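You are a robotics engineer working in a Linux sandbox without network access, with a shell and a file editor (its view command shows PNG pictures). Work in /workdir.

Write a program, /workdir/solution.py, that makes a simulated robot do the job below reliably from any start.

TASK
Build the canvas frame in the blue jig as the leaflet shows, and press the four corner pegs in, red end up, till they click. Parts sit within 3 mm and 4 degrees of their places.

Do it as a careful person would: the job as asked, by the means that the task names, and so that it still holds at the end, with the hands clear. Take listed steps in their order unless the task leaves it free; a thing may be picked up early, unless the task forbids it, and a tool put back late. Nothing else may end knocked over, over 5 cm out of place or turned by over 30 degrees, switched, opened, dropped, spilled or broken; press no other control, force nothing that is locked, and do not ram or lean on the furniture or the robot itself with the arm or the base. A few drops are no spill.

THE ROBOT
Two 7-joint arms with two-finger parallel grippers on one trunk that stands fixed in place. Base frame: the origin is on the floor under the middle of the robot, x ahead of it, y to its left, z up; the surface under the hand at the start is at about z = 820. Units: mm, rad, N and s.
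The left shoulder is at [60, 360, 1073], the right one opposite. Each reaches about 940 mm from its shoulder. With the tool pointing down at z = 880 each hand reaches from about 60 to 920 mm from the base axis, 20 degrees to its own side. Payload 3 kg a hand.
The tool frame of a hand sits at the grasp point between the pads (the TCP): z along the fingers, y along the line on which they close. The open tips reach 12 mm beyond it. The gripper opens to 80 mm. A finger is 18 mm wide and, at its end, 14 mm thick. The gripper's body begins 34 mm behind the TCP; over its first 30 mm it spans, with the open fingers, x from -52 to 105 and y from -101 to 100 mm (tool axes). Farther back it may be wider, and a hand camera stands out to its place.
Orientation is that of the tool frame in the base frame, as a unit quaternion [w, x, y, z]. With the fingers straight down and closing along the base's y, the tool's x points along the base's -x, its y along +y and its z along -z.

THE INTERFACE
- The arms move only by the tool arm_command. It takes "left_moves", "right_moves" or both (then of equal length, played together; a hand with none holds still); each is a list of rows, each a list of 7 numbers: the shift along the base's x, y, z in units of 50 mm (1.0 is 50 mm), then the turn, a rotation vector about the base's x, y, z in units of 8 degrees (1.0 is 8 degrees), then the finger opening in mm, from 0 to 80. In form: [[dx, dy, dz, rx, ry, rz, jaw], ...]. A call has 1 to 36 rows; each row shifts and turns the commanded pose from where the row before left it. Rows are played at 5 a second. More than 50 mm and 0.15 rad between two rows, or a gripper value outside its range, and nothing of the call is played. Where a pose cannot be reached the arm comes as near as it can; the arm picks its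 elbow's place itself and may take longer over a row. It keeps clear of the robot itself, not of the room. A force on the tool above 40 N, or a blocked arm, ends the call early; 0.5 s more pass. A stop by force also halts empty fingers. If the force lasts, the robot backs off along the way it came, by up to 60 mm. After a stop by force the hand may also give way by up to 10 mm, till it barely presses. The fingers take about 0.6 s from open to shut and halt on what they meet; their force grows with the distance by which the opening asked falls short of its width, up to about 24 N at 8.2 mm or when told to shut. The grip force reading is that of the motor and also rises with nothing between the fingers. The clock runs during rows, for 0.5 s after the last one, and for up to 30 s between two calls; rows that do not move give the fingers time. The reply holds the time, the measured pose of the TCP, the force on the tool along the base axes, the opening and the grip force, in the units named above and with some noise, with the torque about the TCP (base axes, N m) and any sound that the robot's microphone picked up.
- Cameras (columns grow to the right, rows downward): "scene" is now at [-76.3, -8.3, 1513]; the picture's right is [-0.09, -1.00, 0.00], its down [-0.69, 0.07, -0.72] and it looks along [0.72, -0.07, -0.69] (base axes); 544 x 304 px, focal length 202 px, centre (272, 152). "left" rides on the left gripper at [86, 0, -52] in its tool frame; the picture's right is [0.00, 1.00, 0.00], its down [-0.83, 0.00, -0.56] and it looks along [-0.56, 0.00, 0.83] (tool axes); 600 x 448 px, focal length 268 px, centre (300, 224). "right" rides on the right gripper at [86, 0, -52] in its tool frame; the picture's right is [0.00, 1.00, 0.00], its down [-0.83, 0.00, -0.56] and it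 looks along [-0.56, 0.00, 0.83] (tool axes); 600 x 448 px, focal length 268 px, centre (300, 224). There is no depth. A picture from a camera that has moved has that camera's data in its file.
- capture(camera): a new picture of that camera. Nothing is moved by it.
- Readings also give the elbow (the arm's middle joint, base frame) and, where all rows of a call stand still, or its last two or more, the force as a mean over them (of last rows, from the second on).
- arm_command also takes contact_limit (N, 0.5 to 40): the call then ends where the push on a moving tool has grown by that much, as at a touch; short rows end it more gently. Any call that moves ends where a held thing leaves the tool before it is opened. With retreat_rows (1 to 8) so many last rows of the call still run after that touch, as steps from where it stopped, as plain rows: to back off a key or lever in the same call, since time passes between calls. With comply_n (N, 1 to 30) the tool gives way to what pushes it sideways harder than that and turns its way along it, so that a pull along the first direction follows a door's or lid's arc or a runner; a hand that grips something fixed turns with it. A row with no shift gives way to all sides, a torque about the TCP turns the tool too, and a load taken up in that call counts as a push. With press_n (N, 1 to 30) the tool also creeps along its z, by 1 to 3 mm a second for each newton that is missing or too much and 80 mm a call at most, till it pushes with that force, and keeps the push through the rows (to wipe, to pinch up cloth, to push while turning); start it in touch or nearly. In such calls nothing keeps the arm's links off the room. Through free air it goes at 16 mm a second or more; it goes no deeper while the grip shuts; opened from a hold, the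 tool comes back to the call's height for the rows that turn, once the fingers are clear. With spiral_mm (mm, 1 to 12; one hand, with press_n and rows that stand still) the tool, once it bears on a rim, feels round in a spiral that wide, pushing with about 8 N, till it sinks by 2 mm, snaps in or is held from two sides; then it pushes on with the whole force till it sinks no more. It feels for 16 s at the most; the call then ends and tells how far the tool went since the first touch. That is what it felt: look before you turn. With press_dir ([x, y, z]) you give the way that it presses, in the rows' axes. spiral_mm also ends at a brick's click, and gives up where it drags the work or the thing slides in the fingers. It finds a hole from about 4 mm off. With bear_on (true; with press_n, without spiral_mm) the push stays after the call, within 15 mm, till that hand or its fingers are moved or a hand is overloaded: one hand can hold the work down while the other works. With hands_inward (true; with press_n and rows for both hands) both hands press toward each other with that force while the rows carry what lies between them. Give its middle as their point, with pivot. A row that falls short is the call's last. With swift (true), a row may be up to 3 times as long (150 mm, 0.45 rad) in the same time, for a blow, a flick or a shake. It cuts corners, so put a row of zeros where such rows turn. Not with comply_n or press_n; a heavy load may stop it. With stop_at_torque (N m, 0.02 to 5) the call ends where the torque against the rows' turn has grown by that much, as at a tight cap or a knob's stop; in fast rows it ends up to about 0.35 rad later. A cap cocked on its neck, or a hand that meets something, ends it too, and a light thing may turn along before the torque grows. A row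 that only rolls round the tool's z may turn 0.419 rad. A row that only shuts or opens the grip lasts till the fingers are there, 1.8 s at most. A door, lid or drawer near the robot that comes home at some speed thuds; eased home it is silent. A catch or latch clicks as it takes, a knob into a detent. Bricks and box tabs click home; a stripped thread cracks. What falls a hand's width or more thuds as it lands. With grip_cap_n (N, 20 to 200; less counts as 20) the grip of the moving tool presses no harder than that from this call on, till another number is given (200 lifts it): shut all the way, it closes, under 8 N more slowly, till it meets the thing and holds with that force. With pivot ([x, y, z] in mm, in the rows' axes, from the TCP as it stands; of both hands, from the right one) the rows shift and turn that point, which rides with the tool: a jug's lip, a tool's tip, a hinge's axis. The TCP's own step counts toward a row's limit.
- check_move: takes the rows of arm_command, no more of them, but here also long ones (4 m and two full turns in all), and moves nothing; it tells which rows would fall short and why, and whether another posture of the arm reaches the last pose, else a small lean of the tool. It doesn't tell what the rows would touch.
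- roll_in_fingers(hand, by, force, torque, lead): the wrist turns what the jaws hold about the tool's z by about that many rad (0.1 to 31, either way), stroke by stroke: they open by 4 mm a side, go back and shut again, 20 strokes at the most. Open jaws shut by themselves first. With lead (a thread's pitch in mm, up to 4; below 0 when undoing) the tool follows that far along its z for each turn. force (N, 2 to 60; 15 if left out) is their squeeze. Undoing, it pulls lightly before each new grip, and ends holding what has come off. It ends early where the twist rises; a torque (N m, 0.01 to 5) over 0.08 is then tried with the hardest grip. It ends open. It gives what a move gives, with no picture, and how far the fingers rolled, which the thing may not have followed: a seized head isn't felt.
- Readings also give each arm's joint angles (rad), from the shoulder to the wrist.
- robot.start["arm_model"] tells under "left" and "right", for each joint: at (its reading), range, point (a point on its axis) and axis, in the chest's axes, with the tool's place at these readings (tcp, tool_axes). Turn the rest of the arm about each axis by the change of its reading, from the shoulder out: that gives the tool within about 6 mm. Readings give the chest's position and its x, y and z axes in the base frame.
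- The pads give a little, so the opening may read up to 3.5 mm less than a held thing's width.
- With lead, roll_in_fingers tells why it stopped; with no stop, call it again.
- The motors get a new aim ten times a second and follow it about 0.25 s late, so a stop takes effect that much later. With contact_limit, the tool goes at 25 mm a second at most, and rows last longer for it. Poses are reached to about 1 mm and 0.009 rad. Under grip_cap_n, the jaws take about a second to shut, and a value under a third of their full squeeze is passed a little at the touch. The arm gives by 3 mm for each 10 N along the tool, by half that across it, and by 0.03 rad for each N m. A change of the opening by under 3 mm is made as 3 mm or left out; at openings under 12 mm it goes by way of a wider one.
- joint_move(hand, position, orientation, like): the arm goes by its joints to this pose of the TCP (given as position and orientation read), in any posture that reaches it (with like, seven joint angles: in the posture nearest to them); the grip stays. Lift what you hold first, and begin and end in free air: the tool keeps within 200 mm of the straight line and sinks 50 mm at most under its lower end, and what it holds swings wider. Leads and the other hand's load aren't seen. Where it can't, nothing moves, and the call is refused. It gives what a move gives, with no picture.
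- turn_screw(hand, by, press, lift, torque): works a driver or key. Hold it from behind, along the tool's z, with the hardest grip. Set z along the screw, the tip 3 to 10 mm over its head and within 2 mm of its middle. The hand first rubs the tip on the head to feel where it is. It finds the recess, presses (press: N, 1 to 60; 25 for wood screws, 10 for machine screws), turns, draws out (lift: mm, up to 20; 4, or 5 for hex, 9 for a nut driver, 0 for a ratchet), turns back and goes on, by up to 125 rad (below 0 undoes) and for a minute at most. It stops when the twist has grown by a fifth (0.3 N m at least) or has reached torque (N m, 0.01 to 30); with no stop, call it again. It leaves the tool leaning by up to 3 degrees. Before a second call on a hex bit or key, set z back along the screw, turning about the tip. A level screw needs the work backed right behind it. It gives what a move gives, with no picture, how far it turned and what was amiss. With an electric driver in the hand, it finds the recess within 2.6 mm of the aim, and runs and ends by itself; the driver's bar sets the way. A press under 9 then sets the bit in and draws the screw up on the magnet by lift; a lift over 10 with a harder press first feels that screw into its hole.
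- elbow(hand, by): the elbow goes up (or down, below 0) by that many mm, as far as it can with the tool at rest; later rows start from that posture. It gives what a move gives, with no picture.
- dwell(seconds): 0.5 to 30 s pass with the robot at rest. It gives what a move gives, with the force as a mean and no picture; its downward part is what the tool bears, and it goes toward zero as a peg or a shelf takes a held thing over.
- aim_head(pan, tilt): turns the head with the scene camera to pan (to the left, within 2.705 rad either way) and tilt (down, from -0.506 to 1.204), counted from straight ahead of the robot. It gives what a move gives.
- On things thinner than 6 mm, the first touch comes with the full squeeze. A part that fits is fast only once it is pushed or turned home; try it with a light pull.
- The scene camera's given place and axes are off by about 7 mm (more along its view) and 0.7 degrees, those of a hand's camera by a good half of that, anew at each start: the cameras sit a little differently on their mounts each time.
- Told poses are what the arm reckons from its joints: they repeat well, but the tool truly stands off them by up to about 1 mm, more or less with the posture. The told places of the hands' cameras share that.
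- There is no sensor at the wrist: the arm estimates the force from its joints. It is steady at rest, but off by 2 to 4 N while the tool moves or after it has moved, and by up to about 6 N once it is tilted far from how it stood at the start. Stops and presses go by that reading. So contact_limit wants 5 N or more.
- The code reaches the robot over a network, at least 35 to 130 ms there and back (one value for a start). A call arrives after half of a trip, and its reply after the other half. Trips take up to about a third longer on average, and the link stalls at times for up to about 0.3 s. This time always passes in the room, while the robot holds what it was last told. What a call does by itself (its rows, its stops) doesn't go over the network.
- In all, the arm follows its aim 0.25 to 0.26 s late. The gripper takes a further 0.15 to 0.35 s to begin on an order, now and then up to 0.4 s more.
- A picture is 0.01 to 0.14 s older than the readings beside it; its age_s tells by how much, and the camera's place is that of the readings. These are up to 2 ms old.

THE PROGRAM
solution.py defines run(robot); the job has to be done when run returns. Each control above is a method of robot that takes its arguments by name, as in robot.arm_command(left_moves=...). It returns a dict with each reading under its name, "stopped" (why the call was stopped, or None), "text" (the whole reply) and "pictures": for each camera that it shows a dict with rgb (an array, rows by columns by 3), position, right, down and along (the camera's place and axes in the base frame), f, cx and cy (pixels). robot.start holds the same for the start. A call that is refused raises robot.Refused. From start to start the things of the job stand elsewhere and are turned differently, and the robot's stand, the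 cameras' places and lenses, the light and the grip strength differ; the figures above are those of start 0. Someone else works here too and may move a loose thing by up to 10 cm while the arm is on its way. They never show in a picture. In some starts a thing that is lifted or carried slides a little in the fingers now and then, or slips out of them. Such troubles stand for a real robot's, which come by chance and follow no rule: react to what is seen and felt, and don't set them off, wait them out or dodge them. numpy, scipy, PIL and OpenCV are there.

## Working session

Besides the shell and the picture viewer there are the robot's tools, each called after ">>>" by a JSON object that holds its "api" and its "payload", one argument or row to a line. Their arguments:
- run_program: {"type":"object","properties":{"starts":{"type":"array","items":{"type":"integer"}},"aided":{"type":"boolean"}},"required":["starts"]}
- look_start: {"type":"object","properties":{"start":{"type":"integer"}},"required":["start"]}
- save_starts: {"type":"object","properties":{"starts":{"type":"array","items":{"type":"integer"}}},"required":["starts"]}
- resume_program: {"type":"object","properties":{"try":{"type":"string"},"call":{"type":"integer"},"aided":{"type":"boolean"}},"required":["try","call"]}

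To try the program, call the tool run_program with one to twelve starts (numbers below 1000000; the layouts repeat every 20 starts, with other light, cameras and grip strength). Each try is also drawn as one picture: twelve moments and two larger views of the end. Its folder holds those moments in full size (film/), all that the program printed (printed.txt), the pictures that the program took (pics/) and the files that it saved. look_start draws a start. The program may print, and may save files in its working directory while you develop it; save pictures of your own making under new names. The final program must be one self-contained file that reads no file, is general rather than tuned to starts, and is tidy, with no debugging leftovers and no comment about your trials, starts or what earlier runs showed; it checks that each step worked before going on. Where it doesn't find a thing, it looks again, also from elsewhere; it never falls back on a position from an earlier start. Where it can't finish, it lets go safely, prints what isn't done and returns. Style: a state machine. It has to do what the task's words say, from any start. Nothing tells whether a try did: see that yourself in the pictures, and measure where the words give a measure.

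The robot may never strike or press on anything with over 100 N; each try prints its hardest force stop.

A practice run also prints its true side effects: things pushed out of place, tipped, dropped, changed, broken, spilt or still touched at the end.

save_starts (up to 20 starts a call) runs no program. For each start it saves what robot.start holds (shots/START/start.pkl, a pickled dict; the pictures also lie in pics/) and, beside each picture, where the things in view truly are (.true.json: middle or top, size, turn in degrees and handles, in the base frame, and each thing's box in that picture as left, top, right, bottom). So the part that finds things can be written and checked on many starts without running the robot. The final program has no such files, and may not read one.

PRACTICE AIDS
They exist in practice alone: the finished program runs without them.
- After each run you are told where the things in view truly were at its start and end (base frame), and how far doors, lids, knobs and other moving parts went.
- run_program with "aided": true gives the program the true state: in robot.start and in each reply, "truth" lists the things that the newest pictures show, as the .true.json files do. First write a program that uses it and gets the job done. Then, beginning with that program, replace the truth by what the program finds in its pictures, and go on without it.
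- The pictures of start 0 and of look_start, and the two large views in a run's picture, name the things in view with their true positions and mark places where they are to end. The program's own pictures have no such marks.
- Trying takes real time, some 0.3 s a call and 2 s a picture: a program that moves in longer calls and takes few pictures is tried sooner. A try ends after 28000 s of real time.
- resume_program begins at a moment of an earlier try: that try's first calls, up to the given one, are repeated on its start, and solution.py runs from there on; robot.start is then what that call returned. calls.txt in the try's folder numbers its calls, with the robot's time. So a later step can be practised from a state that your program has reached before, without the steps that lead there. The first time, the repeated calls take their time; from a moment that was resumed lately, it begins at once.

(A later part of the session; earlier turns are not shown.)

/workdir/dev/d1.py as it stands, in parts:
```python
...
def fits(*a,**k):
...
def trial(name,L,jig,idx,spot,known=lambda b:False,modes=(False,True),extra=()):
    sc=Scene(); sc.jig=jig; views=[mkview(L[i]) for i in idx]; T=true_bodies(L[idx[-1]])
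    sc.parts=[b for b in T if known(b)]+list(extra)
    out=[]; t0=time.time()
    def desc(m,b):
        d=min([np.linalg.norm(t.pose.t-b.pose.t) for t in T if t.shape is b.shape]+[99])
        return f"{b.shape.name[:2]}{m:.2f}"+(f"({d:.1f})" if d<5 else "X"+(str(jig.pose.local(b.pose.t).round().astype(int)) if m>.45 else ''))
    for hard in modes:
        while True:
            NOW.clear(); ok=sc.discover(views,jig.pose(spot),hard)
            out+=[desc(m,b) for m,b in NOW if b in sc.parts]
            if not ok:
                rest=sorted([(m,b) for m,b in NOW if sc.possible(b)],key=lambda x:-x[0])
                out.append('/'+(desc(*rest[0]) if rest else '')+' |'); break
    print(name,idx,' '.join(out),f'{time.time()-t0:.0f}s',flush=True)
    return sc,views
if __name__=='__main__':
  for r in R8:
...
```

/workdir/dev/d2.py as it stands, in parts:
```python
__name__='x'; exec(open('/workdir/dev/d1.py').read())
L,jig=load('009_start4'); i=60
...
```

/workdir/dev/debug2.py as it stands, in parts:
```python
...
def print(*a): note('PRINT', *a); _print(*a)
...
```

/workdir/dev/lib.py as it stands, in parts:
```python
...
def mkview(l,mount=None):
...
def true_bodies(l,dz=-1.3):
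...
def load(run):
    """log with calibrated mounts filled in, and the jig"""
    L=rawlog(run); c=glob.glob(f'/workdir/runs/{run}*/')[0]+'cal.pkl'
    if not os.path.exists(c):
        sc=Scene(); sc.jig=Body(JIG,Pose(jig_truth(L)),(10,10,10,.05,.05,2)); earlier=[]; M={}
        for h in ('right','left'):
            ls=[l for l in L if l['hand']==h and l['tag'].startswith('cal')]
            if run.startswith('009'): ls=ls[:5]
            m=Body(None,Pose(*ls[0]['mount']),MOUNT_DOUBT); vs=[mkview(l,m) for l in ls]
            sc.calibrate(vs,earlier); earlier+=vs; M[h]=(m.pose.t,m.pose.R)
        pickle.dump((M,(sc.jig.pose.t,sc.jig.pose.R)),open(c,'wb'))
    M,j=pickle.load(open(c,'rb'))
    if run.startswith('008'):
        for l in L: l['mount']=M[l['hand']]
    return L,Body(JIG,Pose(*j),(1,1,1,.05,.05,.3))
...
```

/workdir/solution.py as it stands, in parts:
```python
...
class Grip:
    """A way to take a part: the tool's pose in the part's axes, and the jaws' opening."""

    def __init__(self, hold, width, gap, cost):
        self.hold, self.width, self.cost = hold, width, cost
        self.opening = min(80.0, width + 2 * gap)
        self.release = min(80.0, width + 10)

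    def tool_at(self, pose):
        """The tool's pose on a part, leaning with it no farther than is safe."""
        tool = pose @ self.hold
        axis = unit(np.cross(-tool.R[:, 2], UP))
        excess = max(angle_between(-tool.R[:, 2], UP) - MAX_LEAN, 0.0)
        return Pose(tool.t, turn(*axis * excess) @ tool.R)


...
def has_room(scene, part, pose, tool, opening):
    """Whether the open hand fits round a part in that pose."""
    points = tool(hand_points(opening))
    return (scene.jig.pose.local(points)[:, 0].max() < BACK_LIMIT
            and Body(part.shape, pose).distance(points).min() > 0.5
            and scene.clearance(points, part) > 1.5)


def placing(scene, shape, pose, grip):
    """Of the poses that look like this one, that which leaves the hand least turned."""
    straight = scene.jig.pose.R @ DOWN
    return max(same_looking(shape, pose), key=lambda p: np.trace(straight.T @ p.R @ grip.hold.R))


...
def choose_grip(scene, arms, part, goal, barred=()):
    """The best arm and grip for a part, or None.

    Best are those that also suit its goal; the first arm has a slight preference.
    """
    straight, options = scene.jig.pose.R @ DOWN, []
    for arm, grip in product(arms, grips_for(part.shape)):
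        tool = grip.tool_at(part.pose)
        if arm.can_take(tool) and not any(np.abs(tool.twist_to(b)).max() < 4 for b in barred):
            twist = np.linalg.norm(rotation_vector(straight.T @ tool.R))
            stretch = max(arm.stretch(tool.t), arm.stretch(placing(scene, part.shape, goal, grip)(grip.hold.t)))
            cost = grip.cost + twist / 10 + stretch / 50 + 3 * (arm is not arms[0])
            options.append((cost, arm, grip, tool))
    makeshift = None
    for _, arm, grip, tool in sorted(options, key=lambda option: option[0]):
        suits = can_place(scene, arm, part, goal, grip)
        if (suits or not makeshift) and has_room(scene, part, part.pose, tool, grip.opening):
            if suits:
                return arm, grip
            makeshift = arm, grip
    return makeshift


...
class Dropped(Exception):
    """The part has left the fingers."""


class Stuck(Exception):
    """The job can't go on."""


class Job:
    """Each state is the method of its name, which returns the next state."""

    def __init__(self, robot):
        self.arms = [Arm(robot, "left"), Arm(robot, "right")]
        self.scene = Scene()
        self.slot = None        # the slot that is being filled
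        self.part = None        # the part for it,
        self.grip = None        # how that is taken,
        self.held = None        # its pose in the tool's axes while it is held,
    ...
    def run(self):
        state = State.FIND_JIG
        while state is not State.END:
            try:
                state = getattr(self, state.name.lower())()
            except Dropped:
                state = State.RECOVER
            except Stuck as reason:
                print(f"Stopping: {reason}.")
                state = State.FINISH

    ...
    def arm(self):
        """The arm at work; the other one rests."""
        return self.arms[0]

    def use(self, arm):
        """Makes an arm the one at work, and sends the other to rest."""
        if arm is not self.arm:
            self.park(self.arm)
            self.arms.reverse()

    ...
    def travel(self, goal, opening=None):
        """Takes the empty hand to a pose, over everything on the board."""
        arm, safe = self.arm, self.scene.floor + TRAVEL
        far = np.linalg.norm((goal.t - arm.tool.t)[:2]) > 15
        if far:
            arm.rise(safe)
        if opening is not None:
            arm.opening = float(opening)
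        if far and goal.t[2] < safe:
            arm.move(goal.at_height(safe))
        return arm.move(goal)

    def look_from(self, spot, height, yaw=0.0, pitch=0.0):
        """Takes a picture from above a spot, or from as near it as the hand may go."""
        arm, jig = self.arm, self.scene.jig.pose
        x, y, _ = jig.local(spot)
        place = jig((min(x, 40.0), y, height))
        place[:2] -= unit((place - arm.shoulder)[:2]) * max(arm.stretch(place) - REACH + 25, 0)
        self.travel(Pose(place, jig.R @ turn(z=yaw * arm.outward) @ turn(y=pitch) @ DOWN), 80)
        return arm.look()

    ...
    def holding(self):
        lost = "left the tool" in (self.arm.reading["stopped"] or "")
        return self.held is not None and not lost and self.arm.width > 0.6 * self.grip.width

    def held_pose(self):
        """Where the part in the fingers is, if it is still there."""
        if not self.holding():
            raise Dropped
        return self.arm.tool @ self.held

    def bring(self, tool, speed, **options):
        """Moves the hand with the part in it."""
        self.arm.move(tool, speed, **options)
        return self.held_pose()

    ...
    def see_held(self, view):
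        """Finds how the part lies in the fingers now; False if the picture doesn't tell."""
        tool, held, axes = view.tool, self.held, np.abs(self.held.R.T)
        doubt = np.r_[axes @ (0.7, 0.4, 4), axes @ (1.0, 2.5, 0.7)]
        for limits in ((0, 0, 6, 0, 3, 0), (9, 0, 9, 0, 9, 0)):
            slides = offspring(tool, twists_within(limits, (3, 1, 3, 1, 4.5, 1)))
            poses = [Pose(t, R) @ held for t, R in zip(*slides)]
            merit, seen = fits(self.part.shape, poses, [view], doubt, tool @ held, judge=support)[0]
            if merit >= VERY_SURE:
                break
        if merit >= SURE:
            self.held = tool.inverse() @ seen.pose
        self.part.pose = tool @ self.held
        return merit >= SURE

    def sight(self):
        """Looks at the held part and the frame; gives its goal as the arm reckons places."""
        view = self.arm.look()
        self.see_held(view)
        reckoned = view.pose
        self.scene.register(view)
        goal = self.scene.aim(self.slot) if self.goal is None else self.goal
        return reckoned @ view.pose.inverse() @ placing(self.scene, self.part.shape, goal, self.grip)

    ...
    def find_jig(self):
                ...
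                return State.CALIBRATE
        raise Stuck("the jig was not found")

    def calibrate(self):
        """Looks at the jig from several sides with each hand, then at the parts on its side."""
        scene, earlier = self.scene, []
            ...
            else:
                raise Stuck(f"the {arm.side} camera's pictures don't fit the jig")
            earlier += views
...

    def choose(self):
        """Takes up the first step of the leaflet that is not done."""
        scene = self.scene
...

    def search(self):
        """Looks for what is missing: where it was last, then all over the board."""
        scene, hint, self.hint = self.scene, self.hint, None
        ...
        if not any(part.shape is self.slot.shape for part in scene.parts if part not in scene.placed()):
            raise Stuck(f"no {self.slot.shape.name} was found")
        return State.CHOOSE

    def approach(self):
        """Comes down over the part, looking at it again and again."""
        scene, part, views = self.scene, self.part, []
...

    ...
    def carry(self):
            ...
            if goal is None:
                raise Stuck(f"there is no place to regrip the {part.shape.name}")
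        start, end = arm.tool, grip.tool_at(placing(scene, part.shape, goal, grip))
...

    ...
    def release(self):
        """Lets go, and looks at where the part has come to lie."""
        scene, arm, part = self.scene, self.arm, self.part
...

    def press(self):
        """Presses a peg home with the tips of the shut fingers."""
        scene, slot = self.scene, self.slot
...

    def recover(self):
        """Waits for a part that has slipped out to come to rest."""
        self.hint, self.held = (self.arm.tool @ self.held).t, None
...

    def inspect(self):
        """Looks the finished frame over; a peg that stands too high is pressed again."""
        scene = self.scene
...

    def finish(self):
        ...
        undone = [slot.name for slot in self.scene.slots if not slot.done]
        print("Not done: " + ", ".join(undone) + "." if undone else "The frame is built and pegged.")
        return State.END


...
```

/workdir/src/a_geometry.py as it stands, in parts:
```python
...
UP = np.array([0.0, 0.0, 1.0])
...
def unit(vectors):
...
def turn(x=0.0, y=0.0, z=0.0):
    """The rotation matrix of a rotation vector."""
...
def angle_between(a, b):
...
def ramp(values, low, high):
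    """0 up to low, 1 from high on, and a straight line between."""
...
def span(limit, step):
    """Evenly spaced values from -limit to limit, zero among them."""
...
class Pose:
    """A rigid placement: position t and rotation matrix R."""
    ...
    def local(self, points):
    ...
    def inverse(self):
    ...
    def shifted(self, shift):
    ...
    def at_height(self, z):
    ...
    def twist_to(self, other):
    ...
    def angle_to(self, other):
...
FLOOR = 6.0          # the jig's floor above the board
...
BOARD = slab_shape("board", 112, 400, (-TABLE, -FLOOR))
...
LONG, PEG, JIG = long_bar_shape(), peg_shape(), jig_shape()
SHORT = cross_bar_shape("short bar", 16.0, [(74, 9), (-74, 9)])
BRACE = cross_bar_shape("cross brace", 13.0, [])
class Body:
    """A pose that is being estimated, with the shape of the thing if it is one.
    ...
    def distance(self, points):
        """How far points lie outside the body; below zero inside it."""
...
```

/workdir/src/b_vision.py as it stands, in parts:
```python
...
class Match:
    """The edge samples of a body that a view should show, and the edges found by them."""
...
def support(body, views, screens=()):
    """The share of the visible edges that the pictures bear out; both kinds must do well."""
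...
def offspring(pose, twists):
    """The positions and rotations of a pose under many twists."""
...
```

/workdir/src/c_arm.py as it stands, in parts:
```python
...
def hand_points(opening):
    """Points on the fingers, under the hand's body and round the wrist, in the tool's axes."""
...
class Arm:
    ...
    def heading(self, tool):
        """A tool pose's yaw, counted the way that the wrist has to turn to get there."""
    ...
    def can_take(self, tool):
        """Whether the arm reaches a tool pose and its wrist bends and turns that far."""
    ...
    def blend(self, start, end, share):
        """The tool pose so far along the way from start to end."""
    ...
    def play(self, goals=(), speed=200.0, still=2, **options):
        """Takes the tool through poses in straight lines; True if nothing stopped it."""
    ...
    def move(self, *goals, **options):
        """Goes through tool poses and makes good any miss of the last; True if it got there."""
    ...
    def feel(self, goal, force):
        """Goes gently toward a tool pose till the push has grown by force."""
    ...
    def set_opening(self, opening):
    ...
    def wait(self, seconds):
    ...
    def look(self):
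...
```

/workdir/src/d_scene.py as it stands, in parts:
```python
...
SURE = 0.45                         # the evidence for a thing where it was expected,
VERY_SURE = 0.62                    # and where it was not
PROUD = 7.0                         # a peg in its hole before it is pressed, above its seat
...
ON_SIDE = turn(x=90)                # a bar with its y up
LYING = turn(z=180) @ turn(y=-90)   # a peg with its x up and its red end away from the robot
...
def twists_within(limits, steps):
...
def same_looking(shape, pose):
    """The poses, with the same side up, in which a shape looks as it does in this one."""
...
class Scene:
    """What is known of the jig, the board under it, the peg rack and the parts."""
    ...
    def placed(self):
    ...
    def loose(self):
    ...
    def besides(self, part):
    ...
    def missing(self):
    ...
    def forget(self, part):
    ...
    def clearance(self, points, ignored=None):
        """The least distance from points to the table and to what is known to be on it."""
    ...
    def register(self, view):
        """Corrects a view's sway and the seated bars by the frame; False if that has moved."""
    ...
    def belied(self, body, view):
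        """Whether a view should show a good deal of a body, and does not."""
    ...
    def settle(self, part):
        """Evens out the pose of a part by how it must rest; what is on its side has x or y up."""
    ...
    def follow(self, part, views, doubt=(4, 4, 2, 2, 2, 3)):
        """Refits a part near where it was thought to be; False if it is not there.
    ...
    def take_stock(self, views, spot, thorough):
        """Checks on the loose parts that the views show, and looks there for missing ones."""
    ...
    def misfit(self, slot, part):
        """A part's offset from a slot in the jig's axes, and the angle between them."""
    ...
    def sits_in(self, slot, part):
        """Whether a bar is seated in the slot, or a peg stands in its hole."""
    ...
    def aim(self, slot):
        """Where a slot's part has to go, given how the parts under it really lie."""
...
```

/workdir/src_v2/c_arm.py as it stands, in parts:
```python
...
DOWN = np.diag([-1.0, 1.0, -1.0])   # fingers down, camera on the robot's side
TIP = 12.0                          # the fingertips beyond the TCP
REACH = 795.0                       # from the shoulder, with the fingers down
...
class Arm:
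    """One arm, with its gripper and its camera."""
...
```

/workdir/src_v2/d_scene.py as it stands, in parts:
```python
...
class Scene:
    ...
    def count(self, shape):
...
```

```bash
cd /workdir; cat > src/e_grips.py <<'E'


# ------------------------------------------------------------------- plans

MAX_LEAN = 8.0      # how far the hand leans along with a tilted part
BACK_LIMIT = 140.0  # the hand stays this near the board's middle line: things stand behind it
LANE = -10.0        # on this line along the board the hand is free to turn
RIGHTING = 50.0     # the angle between the fingers and a peg that is being stood up


class Grip:
    """A way to take a part: the tool's pose in the part's axes, and the jaws' opening.

    up is the part's axis that has to point up when it is taken so. Only a part
    that is taken with its z up goes straight into the frame.
    """

    def __init__(self, hold, width, gap, cost, up=2):
        self.hold, self.width, self.cost, self.up = hold, width, cost, up
        self.opening = min(80.0, width + 2 * gap)
        self.release = min(80.0, width + 10)
        self.final = up == 2

    def tool_at(self, pose):
        """The tool's pose on a part, leaning with it no farther than is safe."""
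        tool, up = pose @ self.hold, pose.R[:, self.up]
        excess = max(angle_between(up, UP) - MAX_LEAN, 0.0)
        return Pose(tool.t, turn(*unit(np.cross(up, UP)) * excess) @ tool.R)


def peg_grips():
    """Upright pegs may be taken with the fingers slanting outward, to reach farther."""
    grips = [Grip(Pose((0, 0, 14 + TIP - depth), turn(z=yaw) @ turn(y=-slant) @ DOWN),
                  12.0, gap, 19 - depth - gap + slant)
             for yaw, depth, gap, slant in product(range(0, 360, 30), (13, 8), (6, 3), (0, 15))]
    grips.append(Grip(Pose((11, 0, 6), turn(y=RIGHTING) @ turn(z=180) @ DOWN), 12.0, 6, 0, up=0))
    for yaw, aside, gap in product((0, 90, 180, 270), (0, 6, -6), (6, 3)):
        hold = Pose((8, 0, 0), turn(y=90) @ turn(z=yaw) @ DOWN) @ Pose((aside, 0, 0))
        grips.append(Grip(hold, 28.0 if yaw % 180 else 12.0, gap, 30 + abs(aside) - gap, up=0))
    return grips


def bar_grips(shape):
    """Bars are taken across; a long one is better taken by one of its two blocks, end to end."""
    half_width, grips = shape.half[1], []
    for x, yaw, gap, depth in product(span(75, 15), (0, 180), (9, 5, 2.5), (14, 6)):
        cost = abs(x) / 5 + 23 - gap - depth + 10 * (shape is LONG)
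        hand = Pose(R=turn(z=yaw) @ DOWN)
        grips.append(Grip(Pose((x, 0, 9 + TIP - depth)) @ hand, 2 * half_width, gap, cost))
        flank = Pose((x, half_width + TIP - depth, 0), ON_SIDE.T)
        grips.append(Grip(flank @ hand, 18.0, gap, cost, up=1))
    if shape is LONG:
        grips += [Grip(Pose((x, 0, 13.2), turn(z=yaw) @ DOWN), 73.7, 4, 0)
                  for x, yaw in product((-50.45, 50.45), (-90, 90))]
    return grips


def is_free(scene, tool, opening, ignored=None):
    """Whether the hand keeps clear of everything in this pose."""
    points = tool(hand_points(opening))
    return (scene.board.pose.local(points)[:, 0].max() < BACK_LIMIT
            and scene.clearance(points, ignored) > 1.5)


def has_room(scene, part, pose, tool, opening):
    """Whether the open hand fits round a part in that pose."""
    return (Body(part.shape, pose).distance(tool(hand_points(opening))).min() > 0.5
            and is_free(scene, tool, opening, part))


def on_board(scene, points, overhang=0.0):
    return (np.abs(scene.board.pose.local(points))[..., :2] < BOARD.half[:2] + overhang).all()


def route(scene, arm, start, end):
    """Tool poses to pass through. Long ways and wide turns go along the lane."""
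    way, board = end.t - start.t, scene.board.pose
    if np.linalg.norm(way[:2]) < 100 and start.angle_to(end) < 25:
        return [start, end]
    entries = []
    for pose, sign in ((start, 1), (end, -1)):
        back = max(board.local(pose.t)[0] - LANE, 0.0)
        along = sign * np.clip(way @ board.R[:, 1] / 3, -back, back)
        entries.append(pose.shifted(board.R @ (-back, along, 0)))
    return [start] + [arm.blend(*entries, share) for share in (0, 0.5, 1)] + [end]


def placing(scene, shape, pose, grip):
    """Of the poses that look like this one, that which leaves the hand least turned."""
    straight = scene.board.pose.R @ DOWN
    return max(same_looking(shape, pose), key=lambda p: np.trace(straight.T @ p.R @ grip.hold.R))


def can_place(scene, arm, part, pose, grip):
    pose = placing(scene, part.shape, pose, grip)
    tool = pose @ grip.hold
    return arm.can_take(tool) and has_room(scene, part, pose, tool, grip.release)


def choose_grip(scene, arms, part, goal, barred=()):
    """The best arm and grip for a part, or None.

    Best are those that also suit its goal; the first arm has a slight preference.
    """
    straight, options = Pose(R=scene.board.pose.R @ DOWN), []
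    for grip in peg_grips() if part.shape.round else bar_grips(part.shape):
        tool = grip.tool_at(part.pose)
        if part.pose.R[2, grip.up] < 0.65 or any(np.abs(tool.twist_to(b)).max() < 4 for b in barred):
            continue
        for arm in filter(lambda arm: arm.can_take(tool), arms):
            stretch = max(arm.stretch(tool.t), arm.stretch(goal.t) * grip.final)
            cost = grip.cost + straight.angle_to(tool) / 10 + stretch / 50 + 3 * (arm is not arms[0])
            options.append((cost, arm, grip, tool))
    makeshift = None
    for _, arm, grip, tool in sorted(options, key=lambda option: option[0]):
        suits = grip.final and can_place(scene, arm, part, goal, grip)
        if (suits or not makeshift) and has_room(scene, part, part.pose, tool, grip.opening):
            if suits:
                return arm, grip
            makeshift = arm, grip
    return makeshift


def resting_place(scene, arms, arm, part, grip, goal):
    """A place to put a part down, from which it gets a step nearer to its goal; or None.

    A peg is stood on the near long bar or else laid, ready to be stood up, on
    the board. A bar on its side is put where it can be toppled.
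    """
    board, shape = scene.board.pose, part.shape
    if shape.round:
        places = [scene.jig.pose @ Pose((-74, y, 32)) for y in (-50, 0, 50)]
        places += [board @ Pose((-55, side * y, 6 - FLOOR), LYING)
                   for side, y in product((1, -1), (260, 300))]
    else:
        rest = Pose(R=np.eye(3) if grip.final else ON_SIDE)
        places = [board @ Pose((x, side * y, shape.half[grip.up] - FLOOR), turn(z=yaw)) @ rest
                  for x, y, side, yaw in product(span(75, 25), range(170, 380, 15), (1, -1),
                                                 range(0, 180 if grip.final else 360, 90))]
    places.sort(key=lambda place: np.linalg.norm(place.t - part.pose.t) + 10 * place.tilt)
    others = [body for body in scene.besides(part) if body is not scene.board]
    for place in places:
        points = place(shape.cloud)
        clear = on_board(scene, points, -5) and min(b.distance(points).min() for b in others) > 22
        onward = any(max(a.stretch(place.t), a.stretch(goal.t)) < REACH - 5 for a in arms)
        if (shape.round or clear and onward) and can_place(scene, arm, part, place, grip):
            if shape.round or grip.final or choose_topple(scene, arms, part, place):
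                return place
    return None


class Shove:
    """A push with the shut fingers, from a tool pose by a shift; a drag bears down on the thing."""

    def __init__(self, thing, arm, tool, shift, drag):
        self.thing, self.arm, self.tool, self.shift, self.drag = thing, arm, tool, shift, drag

    def feasible(self, scene):
        return all(self.arm.can_take(tool) and is_free(scene, tool, 0, self.thing)
                   for tool in (self.tool, self.tool.shifted(self.shift)))


def choose_topple(scene, arms, bar, pose):
    """A shove that tips a bar in this pose from its side onto its underside; or None."""
    if bar.shape.round or pose.R[2, 1] < 0.95:
        return None
    half_width, top = bar.shape.half[1], 0 if bar.shape is LONG else 9
    fallen = pose @ Pose((0, 9 - half_width, -9 - half_width), ON_SIDE.T)
    points = fallen(bar.shape.cloud)
    others = [body for body in scene.besides(bar) if body is not scene.board]
    if not on_board(scene, points, 5) or min(body.distance(points).min() for body in others) < 20:
        return None
    tools = [pose @ Pose((0, half_width, top + 17), ON_SIDE.T @ turn(z=yaw) @ DOWN) for yaw in (0, 180)]
    shoves = [Shove(bar, arm, tool, pose.R @ (0, 13, -30), False) for arm, tool in product(arms, tools)]
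    shoves.sort(key=lambda shove: abs(shove.arm.heading(shove.tool)) + shove.arm.stretch(pose.t) / 5)
    return next((shove for shove in shoves if shove.feasible(scene)), None)


def choose_drag(scene, arms, part, goal):
    """A shove that drags the part or a neighbour aside, so that the part can be gripped; or None."""
    near = [thing for thing in scene.loose() if thing.distance(part.points()).min() < 25
            and (thing.pose.tilt > 60) == thing.shape.round]
    for length, thing, angle in product((15, 25, 40), near, (90, 270, 180, 0, 135, 225, 45, 315)):
        shift = scene.board.pose.R @ turn(z=angle) @ (length, 0, 0)
        start, points = thing.pose, thing.points()
        path = np.vstack([points + shift * share for share in (0.3, 0.6, 1.0)])
        if not on_board(scene, start.t + shift, -15) or any(
                body.distance(path).min() < min(body.distance(points).min() - 1, 3)
                for body in scene.besides(thing)):
            continue
        thing.pose = start.shifted(shift)
        helps = choose_grip(scene, arms, part, goal)
        thing.pose = start
        top = points[np.linalg.norm((points - start.t)[:, :2], axis=1) < 18, 2].max()
        for arm, x, y in product(arms, (0, 7, -7), (0, 11, -11)) if helps else ():
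            tool = Pose(start.t + (x, y, 0), scene.board.pose.R @ DOWN).at_height(top + TIP)
            shove = Shove(thing, arm, tool, shift, True)
            if shove.feasible(scene):
                return shove
    return None
E
cat > src/f_job.py <<'E'


# ----------------------------------------------------------- state machine

SURFACE = 820.0     # roughly the height of the table
TRAVEL = 53.0       # the lowest point of an empty hand on its way, above the jig's floor
HOVER = {LONG: 17.0, BRACE: 12.5, SHORT: 12.5, PEG: 15.0}   # a part above its seat, just clear
MAX_TRIES = 20      # steps for one slot


class State(Enum):
    FIND_JIG = auto()
    CALIBRATE = auto()
    CHOOSE = auto()
    SEARCH = auto()
    APPROACH = auto()
    SHOVE = auto()
    GRASP = auto()
    LIFT = auto()
    CARRY = auto()
    REFIND_FRAME = auto()
    INSERT = auto()
    SET_DOWN = auto()
    RELEASE = auto()
    PRESS = auto()
    RECOVER = auto()
    INSPECT = auto()
    FINISH = auto()
    END = auto()


class Dropped(Exception):
    """The part has left the fingers."""


class FrameMoved(Exception):
    """The jig, or a bar in it, is not where it was."""


class Stuck(Exception):
    """The job can't go on."""


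class Job:
    """Each state is the method of its name, which returns the next state."""

    def __init__(self, robot):
        self.robot = robot
        self.arms = [Arm(robot, "left"), Arm(robot, "right")]
        self.scene = Scene()
        self.slot = None        # the slot that is being filled
        self.part = None        # the part for it,
        self.grip = None        # how that is taken,
        self.held = None        # its pose in the tool's axes while it is held,
        self.aside = None       # and where it is put down if it can't go straight in
        self.push = None        # the shove that has to come first
        self.barred = []        # tool poses at which the fingers met something
        self.hint = None        # where a missing part was last

    def run(self):
        state = State.FIND_JIG
        while state is not State.END:
            try:
                state = getattr(self, state.name.lower())()
            except Dropped:
                state = State.RECOVER
            except FrameMoved:
                state = State.REFIND_FRAME
            except (Stuck, self.robot.Refused) as reason:
                print(f"Stopping: {reason}.")
                state = State.END if state is State.FINISH else State.FINISH
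        undone = [slot.name for slot in self.scene.slots if not slot.done]
        print("Not done: " + ", ".join(undone) + "." if undone else "The frame is built and pegged.")

    # Moving about

    @property
    def arm(self):
        """The arm at work; the other one rests."""
        return self.arms[0]

    def use(self, arm):
        """Makes an arm the one at work, and sends the other to rest."""
        if arm is not self.arm:
            self.park()
            self.arms.reverse()

    def park(self):
        if self.scene.jig:
            self.travel(self.arm.rest, over=2 * TRAVEL)
        else:
            self.arm.move(self.arm.rest)

    def travel(self, goal, opening=None, over=TRAVEL):
        """Takes the empty hand to a pose, over everything on the board."""
        arm, way = self.arm, []
        if np.linalg.norm((goal.t - arm.tool.t)[:2]) > 15 or arm.tool.angle_to(goal) > 20:
            for pose in route(self.scene, arm, arm.tool, goal):
                lowest = pose(hand_points(0))[:, 2].min()
                way.append(pose.shifted(max(self.scene.floor + over - lowest, 0) * UP))
        if opening is not None and opening != arm.opening:
            if way and way[0].t[2] > arm.tool.t[2] + 10:
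                arm.move(way.pop(0))
            arm.opening = float(opening)
        return arm.move(*way, goal)

    def look_from(self, spot, height, yaw=0.0, pitch=0.0):
        """Takes a picture from above a spot, or from as near it as the hand may go."""
        arm, board = self.arm, self.scene.board.pose
        x, y, _ = board.local(spot)
        place = board((min(x, 40.0), y, height))
        place[:2] -= unit((place - arm.shoulder)[:2]) * max(arm.stretch(place) - REACH + 25, 0)
        self.travel(Pose(place, board.R @ turn(z=yaw * arm.outward) @ turn(y=pitch) @ DOWN), 80)
        return arm.look()

    def scan(self, spot, thorough):
        self.use(min(self.arms, key=lambda arm: arm.stretch(spot) - 60 * (arm is self.arm)))
        views = [self.look_from(spot, 150, yaw) for yaw in (-35, 0)]
        if self.scene.belied(self.scene.jig, views[-1]):
            self.scene.refind_frame(views[-1])
        self.scene.take_stock(views, spot, thorough)

    # Working with a part in the fingers

    def holding(self):
        lost = "left the tool" in (self.arm.reading["stopped"] or "")
        return self.held is not None and not lost and self.arm.width > 0.6 * self.grip.width

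    def held_pose(self):
        """Where the part in the fingers is, if it is still there."""
        if not self.holding():
            raise Dropped
        self.part.pose = self.arm.tool @ self.held
        return self.part.pose

    def bring(self, *tools, **options):
        """Moves the hand with the part in it."""
        self.arm.move(*tools, **options)
        return self.held_pose()

    def lower(self, pose, force):
        """Lowers the part toward a pose till it touches."""
        self.arm.feel(pose @ self.held.inverse(), force)
        return self.held_pose()

    def see_held(self, view):
        """Finds how the part lies in the fingers now; False if the picture doesn't tell."""
        tool, held, shape = view.tool, self.held, self.part.shape
        slide = np.maximum(4 * np.abs(tool.R[2]), (0.7, 0.4, 2.0))
        doubt = np.array([slide, (1.0, 0.8 if shape.round else 2.5, 0.7)]) @ np.abs(held.R)
        for limits in ((0, 0, 6, 0, 3, 0), (9, 0, 9, 0, 9, 0)):
            slides = offspring(tool, twists_within(limits, (3, 1, 3, 1, 4.5, 1)))
            poses = [Pose(t, R) @ held for t, R in zip(*slides)]
            merit, seen = fits(shape, poses, [view], doubt.ravel(), tool @ held, judge=support)[0]
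            if merit >= VERY_SURE:
                break
        if merit >= SURE:
            self.held = tool.inverse() @ seen.pose
        self.part.pose = tool @ self.held
        return merit >= SURE

    def sight(self):
        """Looks at the held part and the frame; gives its goal as the arm reckons places."""
        view = self.arm.look()
        self.see_held(view)
        reckoned = view.pose
        if not self.scene.register(view):
            raise FrameMoved
        goal = placing(self.scene, self.part.shape, self.scene.aim(self.slot), self.grip)
        return reckoned @ view.pose.inverse() @ goal

    def align(self):
        """Brings the held part squarely over its slot; gives its pose when seated there."""
        for _ in range(4):
            goal = self.sight()
            above = goal.shifted(HOVER[self.part.shape] * UP)
            misses = above(self.part.shape.cloud) - self.part.points()
            if (np.abs(misses).max(0) < (0.8, 0.8, 2.0)).all():
                break
            self.bring(above @ self.held.inverse(), speed=25, contact_limit=10)
        self.bring(above.shifted(-1.5 * UP) @ self.held.inverse(), speed=25, contact_limit=10)
        return goal

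    def count_try(self):
        self.slot.tries += 1
        if self.slot.tries > MAX_TRIES:
            raise Stuck(f"the {self.slot.name} would not go in")

    def lose_sight_of(self, part):
        self.hint = part.pose.t
        self.scene.forget(part)
        return State.SEARCH

    # States

    def find_jig(self):
        if self.scene.find_jig([arm.look() for arm in self.arms], SURFACE):
            return State.CALIBRATE
        for arm, (x, y) in product(self.arms[::-1], ((520, 150), (420, 300), (620, 100))):
            self.use(arm)
            arm.move(Pose((x, y * arm.outward, SURFACE + 350), DOWN))
            if self.scene.find_jig([arm.look()], SURFACE):
                return State.CALIBRATE
        raise Stuck("the jig was not found")

    def calibrate(self):
        """Looks at the jig from several sides with each hand, then at the parts on its side."""
        scene, earlier = self.scene, []
        stations = [(-25, 135, 0, 0), (-25, 135, 45, 0), (-25, 135, -60, 0), (10, 140, 0, 25), (0, 55, 0, 0)]
        for arm in self.arms[::-1]:
            self.use(arm)
            for offset in (0, 12, -12):
                views = [self.look_from(scene.jig.pose((x + offset, offset, 0)), *rest)
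                         for x, *rest in stations]
                if scene.calibrate(views, earlier):
                    break
            else:
                raise Stuck(f"the {arm.side} camera's pictures don't fit the jig")
            earlier += views
            arm.mount = Body(None, arm.mount.pose)
            self.scan(scene.board.pose((-15, 265 * arm.outward, 0)), False)
        return State.CHOOSE

    def choose(self):
        """Takes up the first step of the leaflet that is not done."""
        scene = self.scene
        for slot in scene.slots:
            slot.part = slot.part or next((p for p in scene.loose() if scene.sits_in(slot, p)), None)
            slot.done = slot.done or bool(slot.part) and not slot.shape.round
        self.slot = slot = next((slot for slot in scene.slots if not slot.done), None)
        if not slot:
            return State.INSPECT
        self.count_try()
        if slot.part:
            return State.PRESS
        parts = [part for part in scene.loose() if part.shape is slot.shape]
        if not parts:
            return State.SEARCH
        self.part = min(parts, key=lambda part: np.linalg.norm(part.pose.t - scene.jig.pose.t))
        return State.APPROACH

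    def search(self):
        """Looks for what is missing: where it was last, then all over the board."""
        scene, hint, self.hint = self.scene, self.hint, None
        spots = [scene.board.pose((x, y, 0)) for x in (-15, -130) for y in (0, 150, -150, 290, -290)]
        if hint is not None:
            spots = [hint] + sorted(spots, key=lambda spot: np.linalg.norm(spot - hint))
        for spot in spots:
            self.scan(spot, True)
            if not scene.missing():
                break
        if not any(part.shape is self.slot.shape for part in scene.loose()):
            raise Stuck(f"no {self.slot.shape.name} was found")
        return State.CHOOSE

    def approach(self):
        """Comes down over the part, looking at it again and again."""
        scene, part, views = self.scene, self.part, []
        goal = scene.aim(self.slot)
        self.push = choose_topple(scene, self.arms, part, part.pose)
        if self.push:
            return State.SHOVE
        for height in (75, 30, 30, 30):
            choice = choose_grip(scene, self.arms, part, goal, self.barred)
            if not choice:
                self.push, self.barred = choose_drag(scene, self.arms, part, goal), []
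                return State.SHOVE if self.push else self.lose_sight_of(part)
            arm, self.grip = choice
            self.use(arm)
            before = self.grip.tool_at(part.pose)
            self.travel(before.shifted(height * UP), self.grip.opening)
            views = views[-1:] + [arm.look()]
            if not scene.follow(part, views):
                break
            tool = self.grip.tool_at(part.pose)
            if (len(views) > 1 and np.linalg.norm((tool.t - before.t)) < 2.5
                    and has_room(scene, part, part.pose, tool, self.grip.opening)):
                return State.GRASP
        return self.lose_sight_of(part)

    def shove(self):
        """Topples or drags something with the shut fingers."""
        push, arm = self.push, self.push.arm
        self.use(arm)
        self.travel(push.tool.shifted(25 * UP), 0)
        if push.drag:
            arm.feel(push.tool.shifted(-3 * UP), 6)
            arm.play([arm.tool.shifted(push.shift)], 15, press_n=6)
        else:
            arm.feel(push.tool, 10)
            arm.feel(arm.tool.shifted(push.shift), 10)
        arm.move(arm.tool.shifted(30 * UP), speed=50)
        self.scene.forget(push.thing)
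        return self.lose_sight_of(self.part)

    def grasp(self):
        arm, grip, part = self.arm, self.grip, self.part
        tool = grip.tool_at(part.pose)
        arm.move(tool.shifted(20 * UP))
        arm.feel(tool, 10)
        if arm.tool.t[2] < tool.t[2] + 2.5:
            arm.set_opening(0)
            if -3.5 < arm.width - grip.width < 7:
                self.held = tool.inverse() @ part.pose
                return State.LIFT
            arm.set_opening(grip.opening)
        self.barred.append(tool)
        return self.lose_sight_of(part)

    def lift(self):
        """Lifts the part, and checks by sight how it is held."""
        arm, grip = self.arm, self.grip
        self.aside = self.held_pose()
        self.bring(arm.tool.shifted(22 * UP), speed=50)
        if not self.see_held(arm.look()) and grip.final and self.slot.tries < MAX_TRIES / 2:
            return State.SET_DOWN
        grip.hold = self.held.inverse()
        grip.final = grip.final and arm.width < grip.width + 1
        return State.CARRY

    def carry(self):
        """Takes the part, low and slowly, to its slot or to a place where it is regripped."""
        scene, arm, grip, part = self.scene, self.arm, self.grip, self.part
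        goal, self.aside = scene.aim(self.slot), None
        if not (grip.final and can_place(scene, arm, part, goal, grip)):
            place = resting_place(scene, self.arms, arm, part, grip, goal)
            if place is None:
                raise Stuck(f"there is no place to regrip the {part.shape.name}")
            goal = self.aside = placing(scene, part.shape, place, grip)
        way = route(scene, arm, arm.tool, placing(scene, part.shape, goal, grip) @ grip.hold)
        path = [arm.blend(a, b, share) for a, b in zip(way, way[1:]) for share in np.linspace(0, 1, 12)]
        load = np.vstack([self.held(part.shape.cloud), hand_points(arm.width)])
        points = np.vstack([pose.at_height(0)(load) for pose in path])
        for height in arm.tool.t[2] + np.arange(0, 100, 4):
            if scene.clearance(points + height * UP, part) > 9:
                break
        self.bring(*[pose.at_height(height) for pose in way], speed=60 if part.shape.round else 100)
        return State.INSERT if self.aside is None else State.SET_DOWN

    def refind_frame(self):
        """Takes the part higher, to see where the frame is now."""
        self.count_try()
        self.bring(self.arm.tool.at_height(self.scene.floor + 130), speed=80)
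        self.scene.refind_frame(self.arm.look())
        if all(slot.done for slot in self.scene.slots[:self.scene.slots.index(self.slot)]):
            return State.CARRY
        raise Stuck("the frame has come apart")

    def insert(self):
        """Lowers the part into its slot, feeling round for that if it bears on a rim."""
        arm, shape = self.arm, self.part.shape
        for _ in range(4):
            goal = self.align()
            depth = goal.t[2] + (4.5 if shape.round else 2.0)
            if self.lower(goal.shifted(-3 * UP), 8).t[2] > depth:
                arm.play(press_n=9, spiral_mm=3, press_dir=[0, 0, -1])
            if self.held_pose().t[2] <= depth:
                break
            seen = self.see_held(arm.look())
            if self.part.pose.t[2] <= depth or shape.round and not seen:
                break
            self.bring(goal.shifted((HOVER[shape] + 2) * UP) @ self.held.inverse(), speed=50)
        else:
            self.aside = goal
            return State.SET_DOWN
        if shape is LONG:
            outward = self.scene.jig.pose.R[:, 0] * np.sign(self.slot.pose.t[0])
            arm.play([arm.tool.shifted(1.5 * outward)], 10)
        return State.RELEASE

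    def set_down(self):
        """Puts the part down outside its slot."""
        self.see_held(self.arm.look())
        for _ in range(2):
            if self.lower(self.aside.shifted(-2.5 * UP), 8).t[2] < self.aside.t[2] + 1.5:
                break
        return State.RELEASE

    def release(self):
        """Lets go, and looks at where the part has come to lie."""
        scene, arm, part = self.scene, self.arm, self.part
        part.pose, self.held, self.barred = arm.tool @ self.held, None, []
        arm.set_opening(self.grip.release)
        arm.move(arm.tool.shifted(45 * UP))
        view = arm.look()
        scene.register(view)
        scene.settle(part)
        doubt = (1, 1, 4, 3, 3, 1) if part.shape.round else (2, 2, 2, 3, 3, 2)
        return State.CHOOSE if scene.follow(part, [view], doubt) else self.lose_sight_of(part)

    def press(self):
        """Presses a peg home with the tips of the shut fingers."""
        scene, slot = self.scene, self.slot
        peg, home = slot.part, scene.aim(slot).shifted(-PROUD * UP)
        if self.arm.stretch(home.t) > REACH:
            self.use(self.arms[1])
        arm, lever = self.arm, (PEG.half[2] + TIP) * UP
        above = Pose(peg.pose.t + lever + 8 * UP, scene.board.pose.R @ DOWN)
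        self.travel(above.shifted(12 * UP), 0)
        arm.move(above)
        for force in (22, 32):
            arm.feel(above.at_height(home.t[2] - 6).shifted(lever), force)
            depth = arm.tool.t[2] - lever[2] - home.t[2]
            clicked = "snap" in arm.reading["text"]
            arm.move(above)
            if clicked:
                break
        slot.done = clicked or abs(depth) < 2
        peg.pose = home.shifted(max(depth, 0) * UP)
        return State.CHOOSE if slot.done else self.lose_sight_of(peg)

    def recover(self):
        """Waits for a part that has slipped out to come to rest."""
        self.part.pose, self.held = self.arm.tool @ self.held, None
        self.arm.wait(1.0)
        self.arm.move(self.arm.tool.shifted(40 * UP))
        return self.lose_sight_of(self.part)

    def inspect(self):
        """Looks the finished frame over; a peg that stands too high is pressed again."""
        scene = self.scene
        views = [self.look_from(scene.jig.pose((-20, 0, 0)), 120, yaw) for yaw in (-30, 0)]
        for view in views:
            scene.register(view)
        for slot in scene.slots:
            if slot.shape.round:
                seen = scene.follow(slot.part, views, (0.5, 0.5, 3, 1, 1, 1))
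                slot.done = not seen or scene.misfit(slot, slot.part)[0][2] < 3
            else:
                slot.done = scene.sits_in(slot, slot.part)
        again = any(slot.shape.round and not slot.done for slot in scene.slots)
        return State.CHOOSE if again else State.FINISH

    def finish(self):
        """Lets go of anything held, and takes the hands away."""
        if self.holding():
            self.arm.feel(self.arm.tool.shifted(-150 * UP), 6)
            self.arm.set_opening(self.grip.release)
        self.park()
        self.arms.reverse()
        self.park()
        return State.END


def run(robot):
    Job(robot).run()
E
cd dev; cat > d3.py <<'E'
exec(open('/workdir/dev/d1.py').read().split("if __name__")[0].replace("sc.jig=jig;","sc.jig=jig; sc.board=Body(BOARD,jig.pose);").replace("f\"{b.shape.name[:2]}{m:.2f}\"","f\"{b.shape.name[:2]}{m:.2f}t{b.pose.tilt:.0f}\""))
if __name__=='__main__':
    L,jig=load('011_start12')
    for i in range(38,50,2):
        c=jig.pose.local(L[i+1]['tool'][0]); trial('011',L,jig,(i,i+1),c*[1,1,0],known=lambda b:b.shape is not BRACE,modes=(True,))
E
sed -i "s/if run.startswith('009'): ls=ls\[:5\]/if not run.startswith('008'): ls=ls[:5]/" lib.py; python3 d3.py
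```

```text
Traceback (most recent call last):
  File "/workdir/dev/d3.py", line 3, in <module>
    L,jig=load('011_start12')
          ~~~~^^^^^^^^^^^^^^^
  File "<string>", line 43, in load
  File "/workdir/src/d_scene.py", line 141, in calibrate
    self.board.pose = jig.pose
    ^^^^^^^^^^^^^^^
AttributeError: 'NoneType' object has no attribute 'pose' and no __dict__ for setting new attributes
```

```bash
cd /workdir/dev; sed -i "s/sc=Scene(); sc.jig=Body(JIG,Pose(jig_truth(L)),(10,10,10,.05,.05,2));/sc=Scene(); sc.jig=Body(JIG,Pose(jig_truth(L)),(10,10,10,.05,.05,2)); sc.board=Body(BOARD,sc.jig.pose);/" lib.py; python3 d3.py
```

```text
011 (38, 39) cr0.83t90(1.9) / | 11s
011 (40, 41) cr0.85t90(1.2) / | 13s
011 (42, 43) cr0.87t91(1.9) / | 13s
011 (44, 45) cr0.84t90(2.5) / | 13s
011 (46, 47) /cr0.27t48X | 12s
011 (48, 49) cr0.90t91(1.6) / | 11s
```

```bash
cd /workdir/dev; cat > b1.py <<'E'
exec(open('/workdir/dev/lib.py').read())
for r,lo,hi in (('011_start8',16,91),('011_start15',60,90)):
    L,jig=load(r); out=[]
    for i in range(lo,min(hi,len(L))):
        l=L[i]
        if l['tag'] not in('insert','release','search','inspect','carry'): continue
        sc=Scene(); sc.jig=jig; sc.board=Body(BOARD,jig.pose)
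        T=true_bodies(l if r!='011_start15' or i<74 else L[73]); sc.parts=T
        for s in sc.slots:
            s.part=next((p for p in sc.loose() if sc.sits_in(s,p)),None)
        v=mkview(l); ok=sc.register(v)
        print(r[-2:],i,l['tag'][:3],ok,' '.join(f"{b.shape.name[0]}{len(Match(b,v,sc.besides(b),1.).kept)}:{support(b,[v],sc.besides(b)):.2f}" for b in [jig]+[p for p in sc.placed() if not p.shape.round]))
E
python3 b1.py | awk 'NR%2==0 || /False/'
```

```text
t8 19 ins True j142:0.55
t8 21 rel True j171:0.66 l299:0.82
t8 25 ins True j330:0.66 l264:0.89
t8 27 rel True j391:0.69 l267:0.87 l299:0.82
t8 31 rel True j165:0.37 l71:0.82 l0:0.00
t8 35 rel True j171:0.39 l88:0.80 l0:0.00
t8 39 rel True j167:0.38 l82:0.79 l0:0.00
t8 43 rel True j167:0.39 l78:0.78 l0:0.00
t8 47 ins True j230:0.66 l192:0.78 l42:0.00
t8 49 ins True j199:0.68 l195:0.79 l34:0.00
t8 51 rel True j231:0.64 l255:0.77 l98:0.88 c129:0.89
t8 55 ins True j26:0.15 l89:0.80 l21:0.00 c130:0.89
t8 57 rel True j149:0.68 l142:0.80 l67:0.93 c144:0.87 s191:0.92
t8 61 ins True j59:0.29 l83:0.83 l18:0.00 c123:0.79 s0:0.00
t8 63 rel True j161:0.63 l124:0.83 l66:0.92 c135:0.79 s0:0.00 s191:0.90
t8 66 car False j138:0.20 l23:0.48 l0:0.00 c0:0.00 s100:0.83 s0:0.00
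t8 67 ins True j90:0.53 l126:0.83 l0:0.00 c78:0.85 s0:0.00 s100:0.91
t8 69 rel True j95:0.45 l144:0.83 l0:0.00 c96:0.85 s0:0.00 s93:0.76
t8 72 car False j102:0.14 l0:0.00 l0:0.00 c0:0.00 s7:0.08 s0:0.00
t8 73 ins True j253:0.60 l118:0.84 l159:0.82 c170:0.75 s74:0.83 s122:0.71
t8 75 rel True j270:0.67 l121:0.80 l184:0.82 c168:0.76 s109:0.77 s167:0.75
t8 79 ins True j89:0.56 l121:0.62 l0:0.00 c68:0.76 s98:0.94 s0:0.00
t8 81 rel True j91:0.57 l142:0.85 l0:0.00 c95:0.80 s93:0.79 s0:0.00
t8 85 ins True j241:0.70 l121:0.79 l159:0.78 c172:0.70 s120:0.84 s57:0.60
t8 87 rel True j256:0.77 l125:0.79 l172:0.81 c172:0.68 s162:0.88 s91:0.76
t8 89 ins True j454:0.81 l236:0.80 l274:0.82 c161:0.67 s210:0.82 s213:0.77
15 62 ins True j51:0.28 l84:0.73 l32:0.00 c127:0.73 s0:0.00
15 64 rel True j182:0.65 l127:0.77 l86:0.91 c142:0.79 s0:0.00 s193:0.83
15 68 ins True j239:0.58 l132:0.79 l170:0.85 c170:0.84 s139:0.87 s85:0.69
15 70 ins True j231:0.54 l119:0.81 l158:0.85 c169:0.79 s136:0.87 s84:0.67
15 74 car False j263:0.47 l131:0.78 l170:0.05 c184:0.21 s129:0.05 s100:0.31
15 75 ins False j90:0.05 l130:0.02 l0:0.00 c85:0.00 s0:0.00 s108:0.10
15 76 ins False j86:0.01 l114:0.02 l0:0.00 c73:0.00 s0:0.00 s96:0.07
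15 77 ins False j89:0.04 l120:0.02 l0:0.00 c79:0.00 s0:0.00 s108:0.08
15 78 ins False j88:0.03 l119:0.02 l0:0.00 c73:0.00 s0:0.00 s99:0.09
15 79 ins False j87:0.04 l117:0.02 l0:0.00 c76:0.00 s0:0.00 s98:0.09
15 80 rel False j112:0.06 l155:0.03 l0:0.00 c104:0.01 s0:0.00 s109:0.11
15 81 sea False j382:0.02 l207:0.05 l195:0.00 c185:0.00 s138:0.00 s222:0.09
15 82 sea False j304:0.05 l214:0.06 l92:0.00 c157:0.00 s112:0.01 s137:0.12
15 83 sea False j525:0.03 l145:0.08 l206:0.00 c194:0.00 s134:0.00 s246:0.05
15 84 sea False j510:0.01 l209:0.02 l196:0.00 c194:0.00 s87:0.00 s268:0.06
15 85 sea False j324:0.06 l199:0.06 l172:0.00 c200:0.00 s236:0.01 s180:0.11
15 86 sea False j597:0.02 l236:0.03 l288:0.00 c161:0.00 s238:0.00 s248:0.06
15 87 sea False j388:0.02 l16:0.08 l141:0.01 c113:0.00 s90:0.00 s220:0.07
15 88 sea False j314:0.06 l75:0.07 l5:0.00 c4:0.00 s0:0.00 s186:0.11
15 89 sea False j524:0.02 l187:0.08 l173:0.00 c192:0.01 s129:0.03 s246:0.09
```

```bash
cd /workdir; cat > dev/ed.py <<'E'
def sub(path, old, new):
    path={'a':'a_geometry','b':'b_vision','c':'c_arm','d':'d_scene','e':'e_grips','f':'f_job'}.get(path,path)
    if '/' not in path: path='/workdir/src/'+path+'.py'
    s=open(path).read(); assert s.count(old)==1,(path,old[:60],s.count(old)); open(path,'w').write(s.replace(old,new))
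E
cd dev; python3 - <<'E'
from ed import sub
sub('b','''        self.weights = np.clip((contrast - 0.25) / 1.0, 0, 1)
''','''        self.weights = ramp(contrast, 0.25, 1.25)
        self.borne = self.weights * np.exp(-(self.offsets / 0.9) ** 2)
''')
sub('b','''np.concatenate([m.weights * np.exp(-(m.offsets / 0.9) ** 2) for m in matches])''','''np.concatenate([m.borne for m in matches])''')
sub('d','''        others = self.besides(body)
        shown = len(Match(body, view, others, 1.0).kept)
        return shown > 80 and support(body, [view], others) < 0.25
''','''        borne = Match(body, view, self.besides(body), 2.0).borne
        return len(borne) > (160 if body is self.jig else 80) and borne.mean() < 0.25
''')
E
sed -i 's/{support(b,\[v\],sc.besides(b)):.2f}/{np.sum(Match(b,v,sc.besides(b),2.).borne)\/max(1,len(Match(b,v,sc.besides(b),2.).borne)):.2f}/' b1.py; python3 b1.py > /tmp/o; python3 - <<'E'
import re,numpy as np
good={'j':[],'b':[]};bad={'j':[],'b':[]}
for l in open('/tmp/o'):
    p=l.split(); isbad=p[0]=='15' and int(p[1])>=75
    if p[0]=='15' and p[1]=='74': continue
    for t in p[4:]:
        n,s=t[1:].split(':'); k='j' if t[0]=='j' else 'b'
        if int(n)>80: (bad if isbad else good)[k].append((float(s),int(n)))
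for k in 'jb': print(k,sorted(good[k])[:8],sorted(bad[k])[-5:])
E
```

```text
j [(0.31, 102), (0.38, 138), (0.51, 231), (0.51, 231), (0.52, 152), (0.54, 234), (0.55, 142), (0.55, 239)] [(0.05, 324), (0.06, 89), (0.06, 314), (0.07, 90), (0.1, 112)]
b [(0.53, 106), (0.66, 121), (0.67, 84), (0.67, 104), (0.67, 127), (0.68, 85), (0.69, 85), (0.69, 110)] [(0.1, 214), (0.11, 186), (0.12, 109), (0.12, 137), (0.14, 155)]
```

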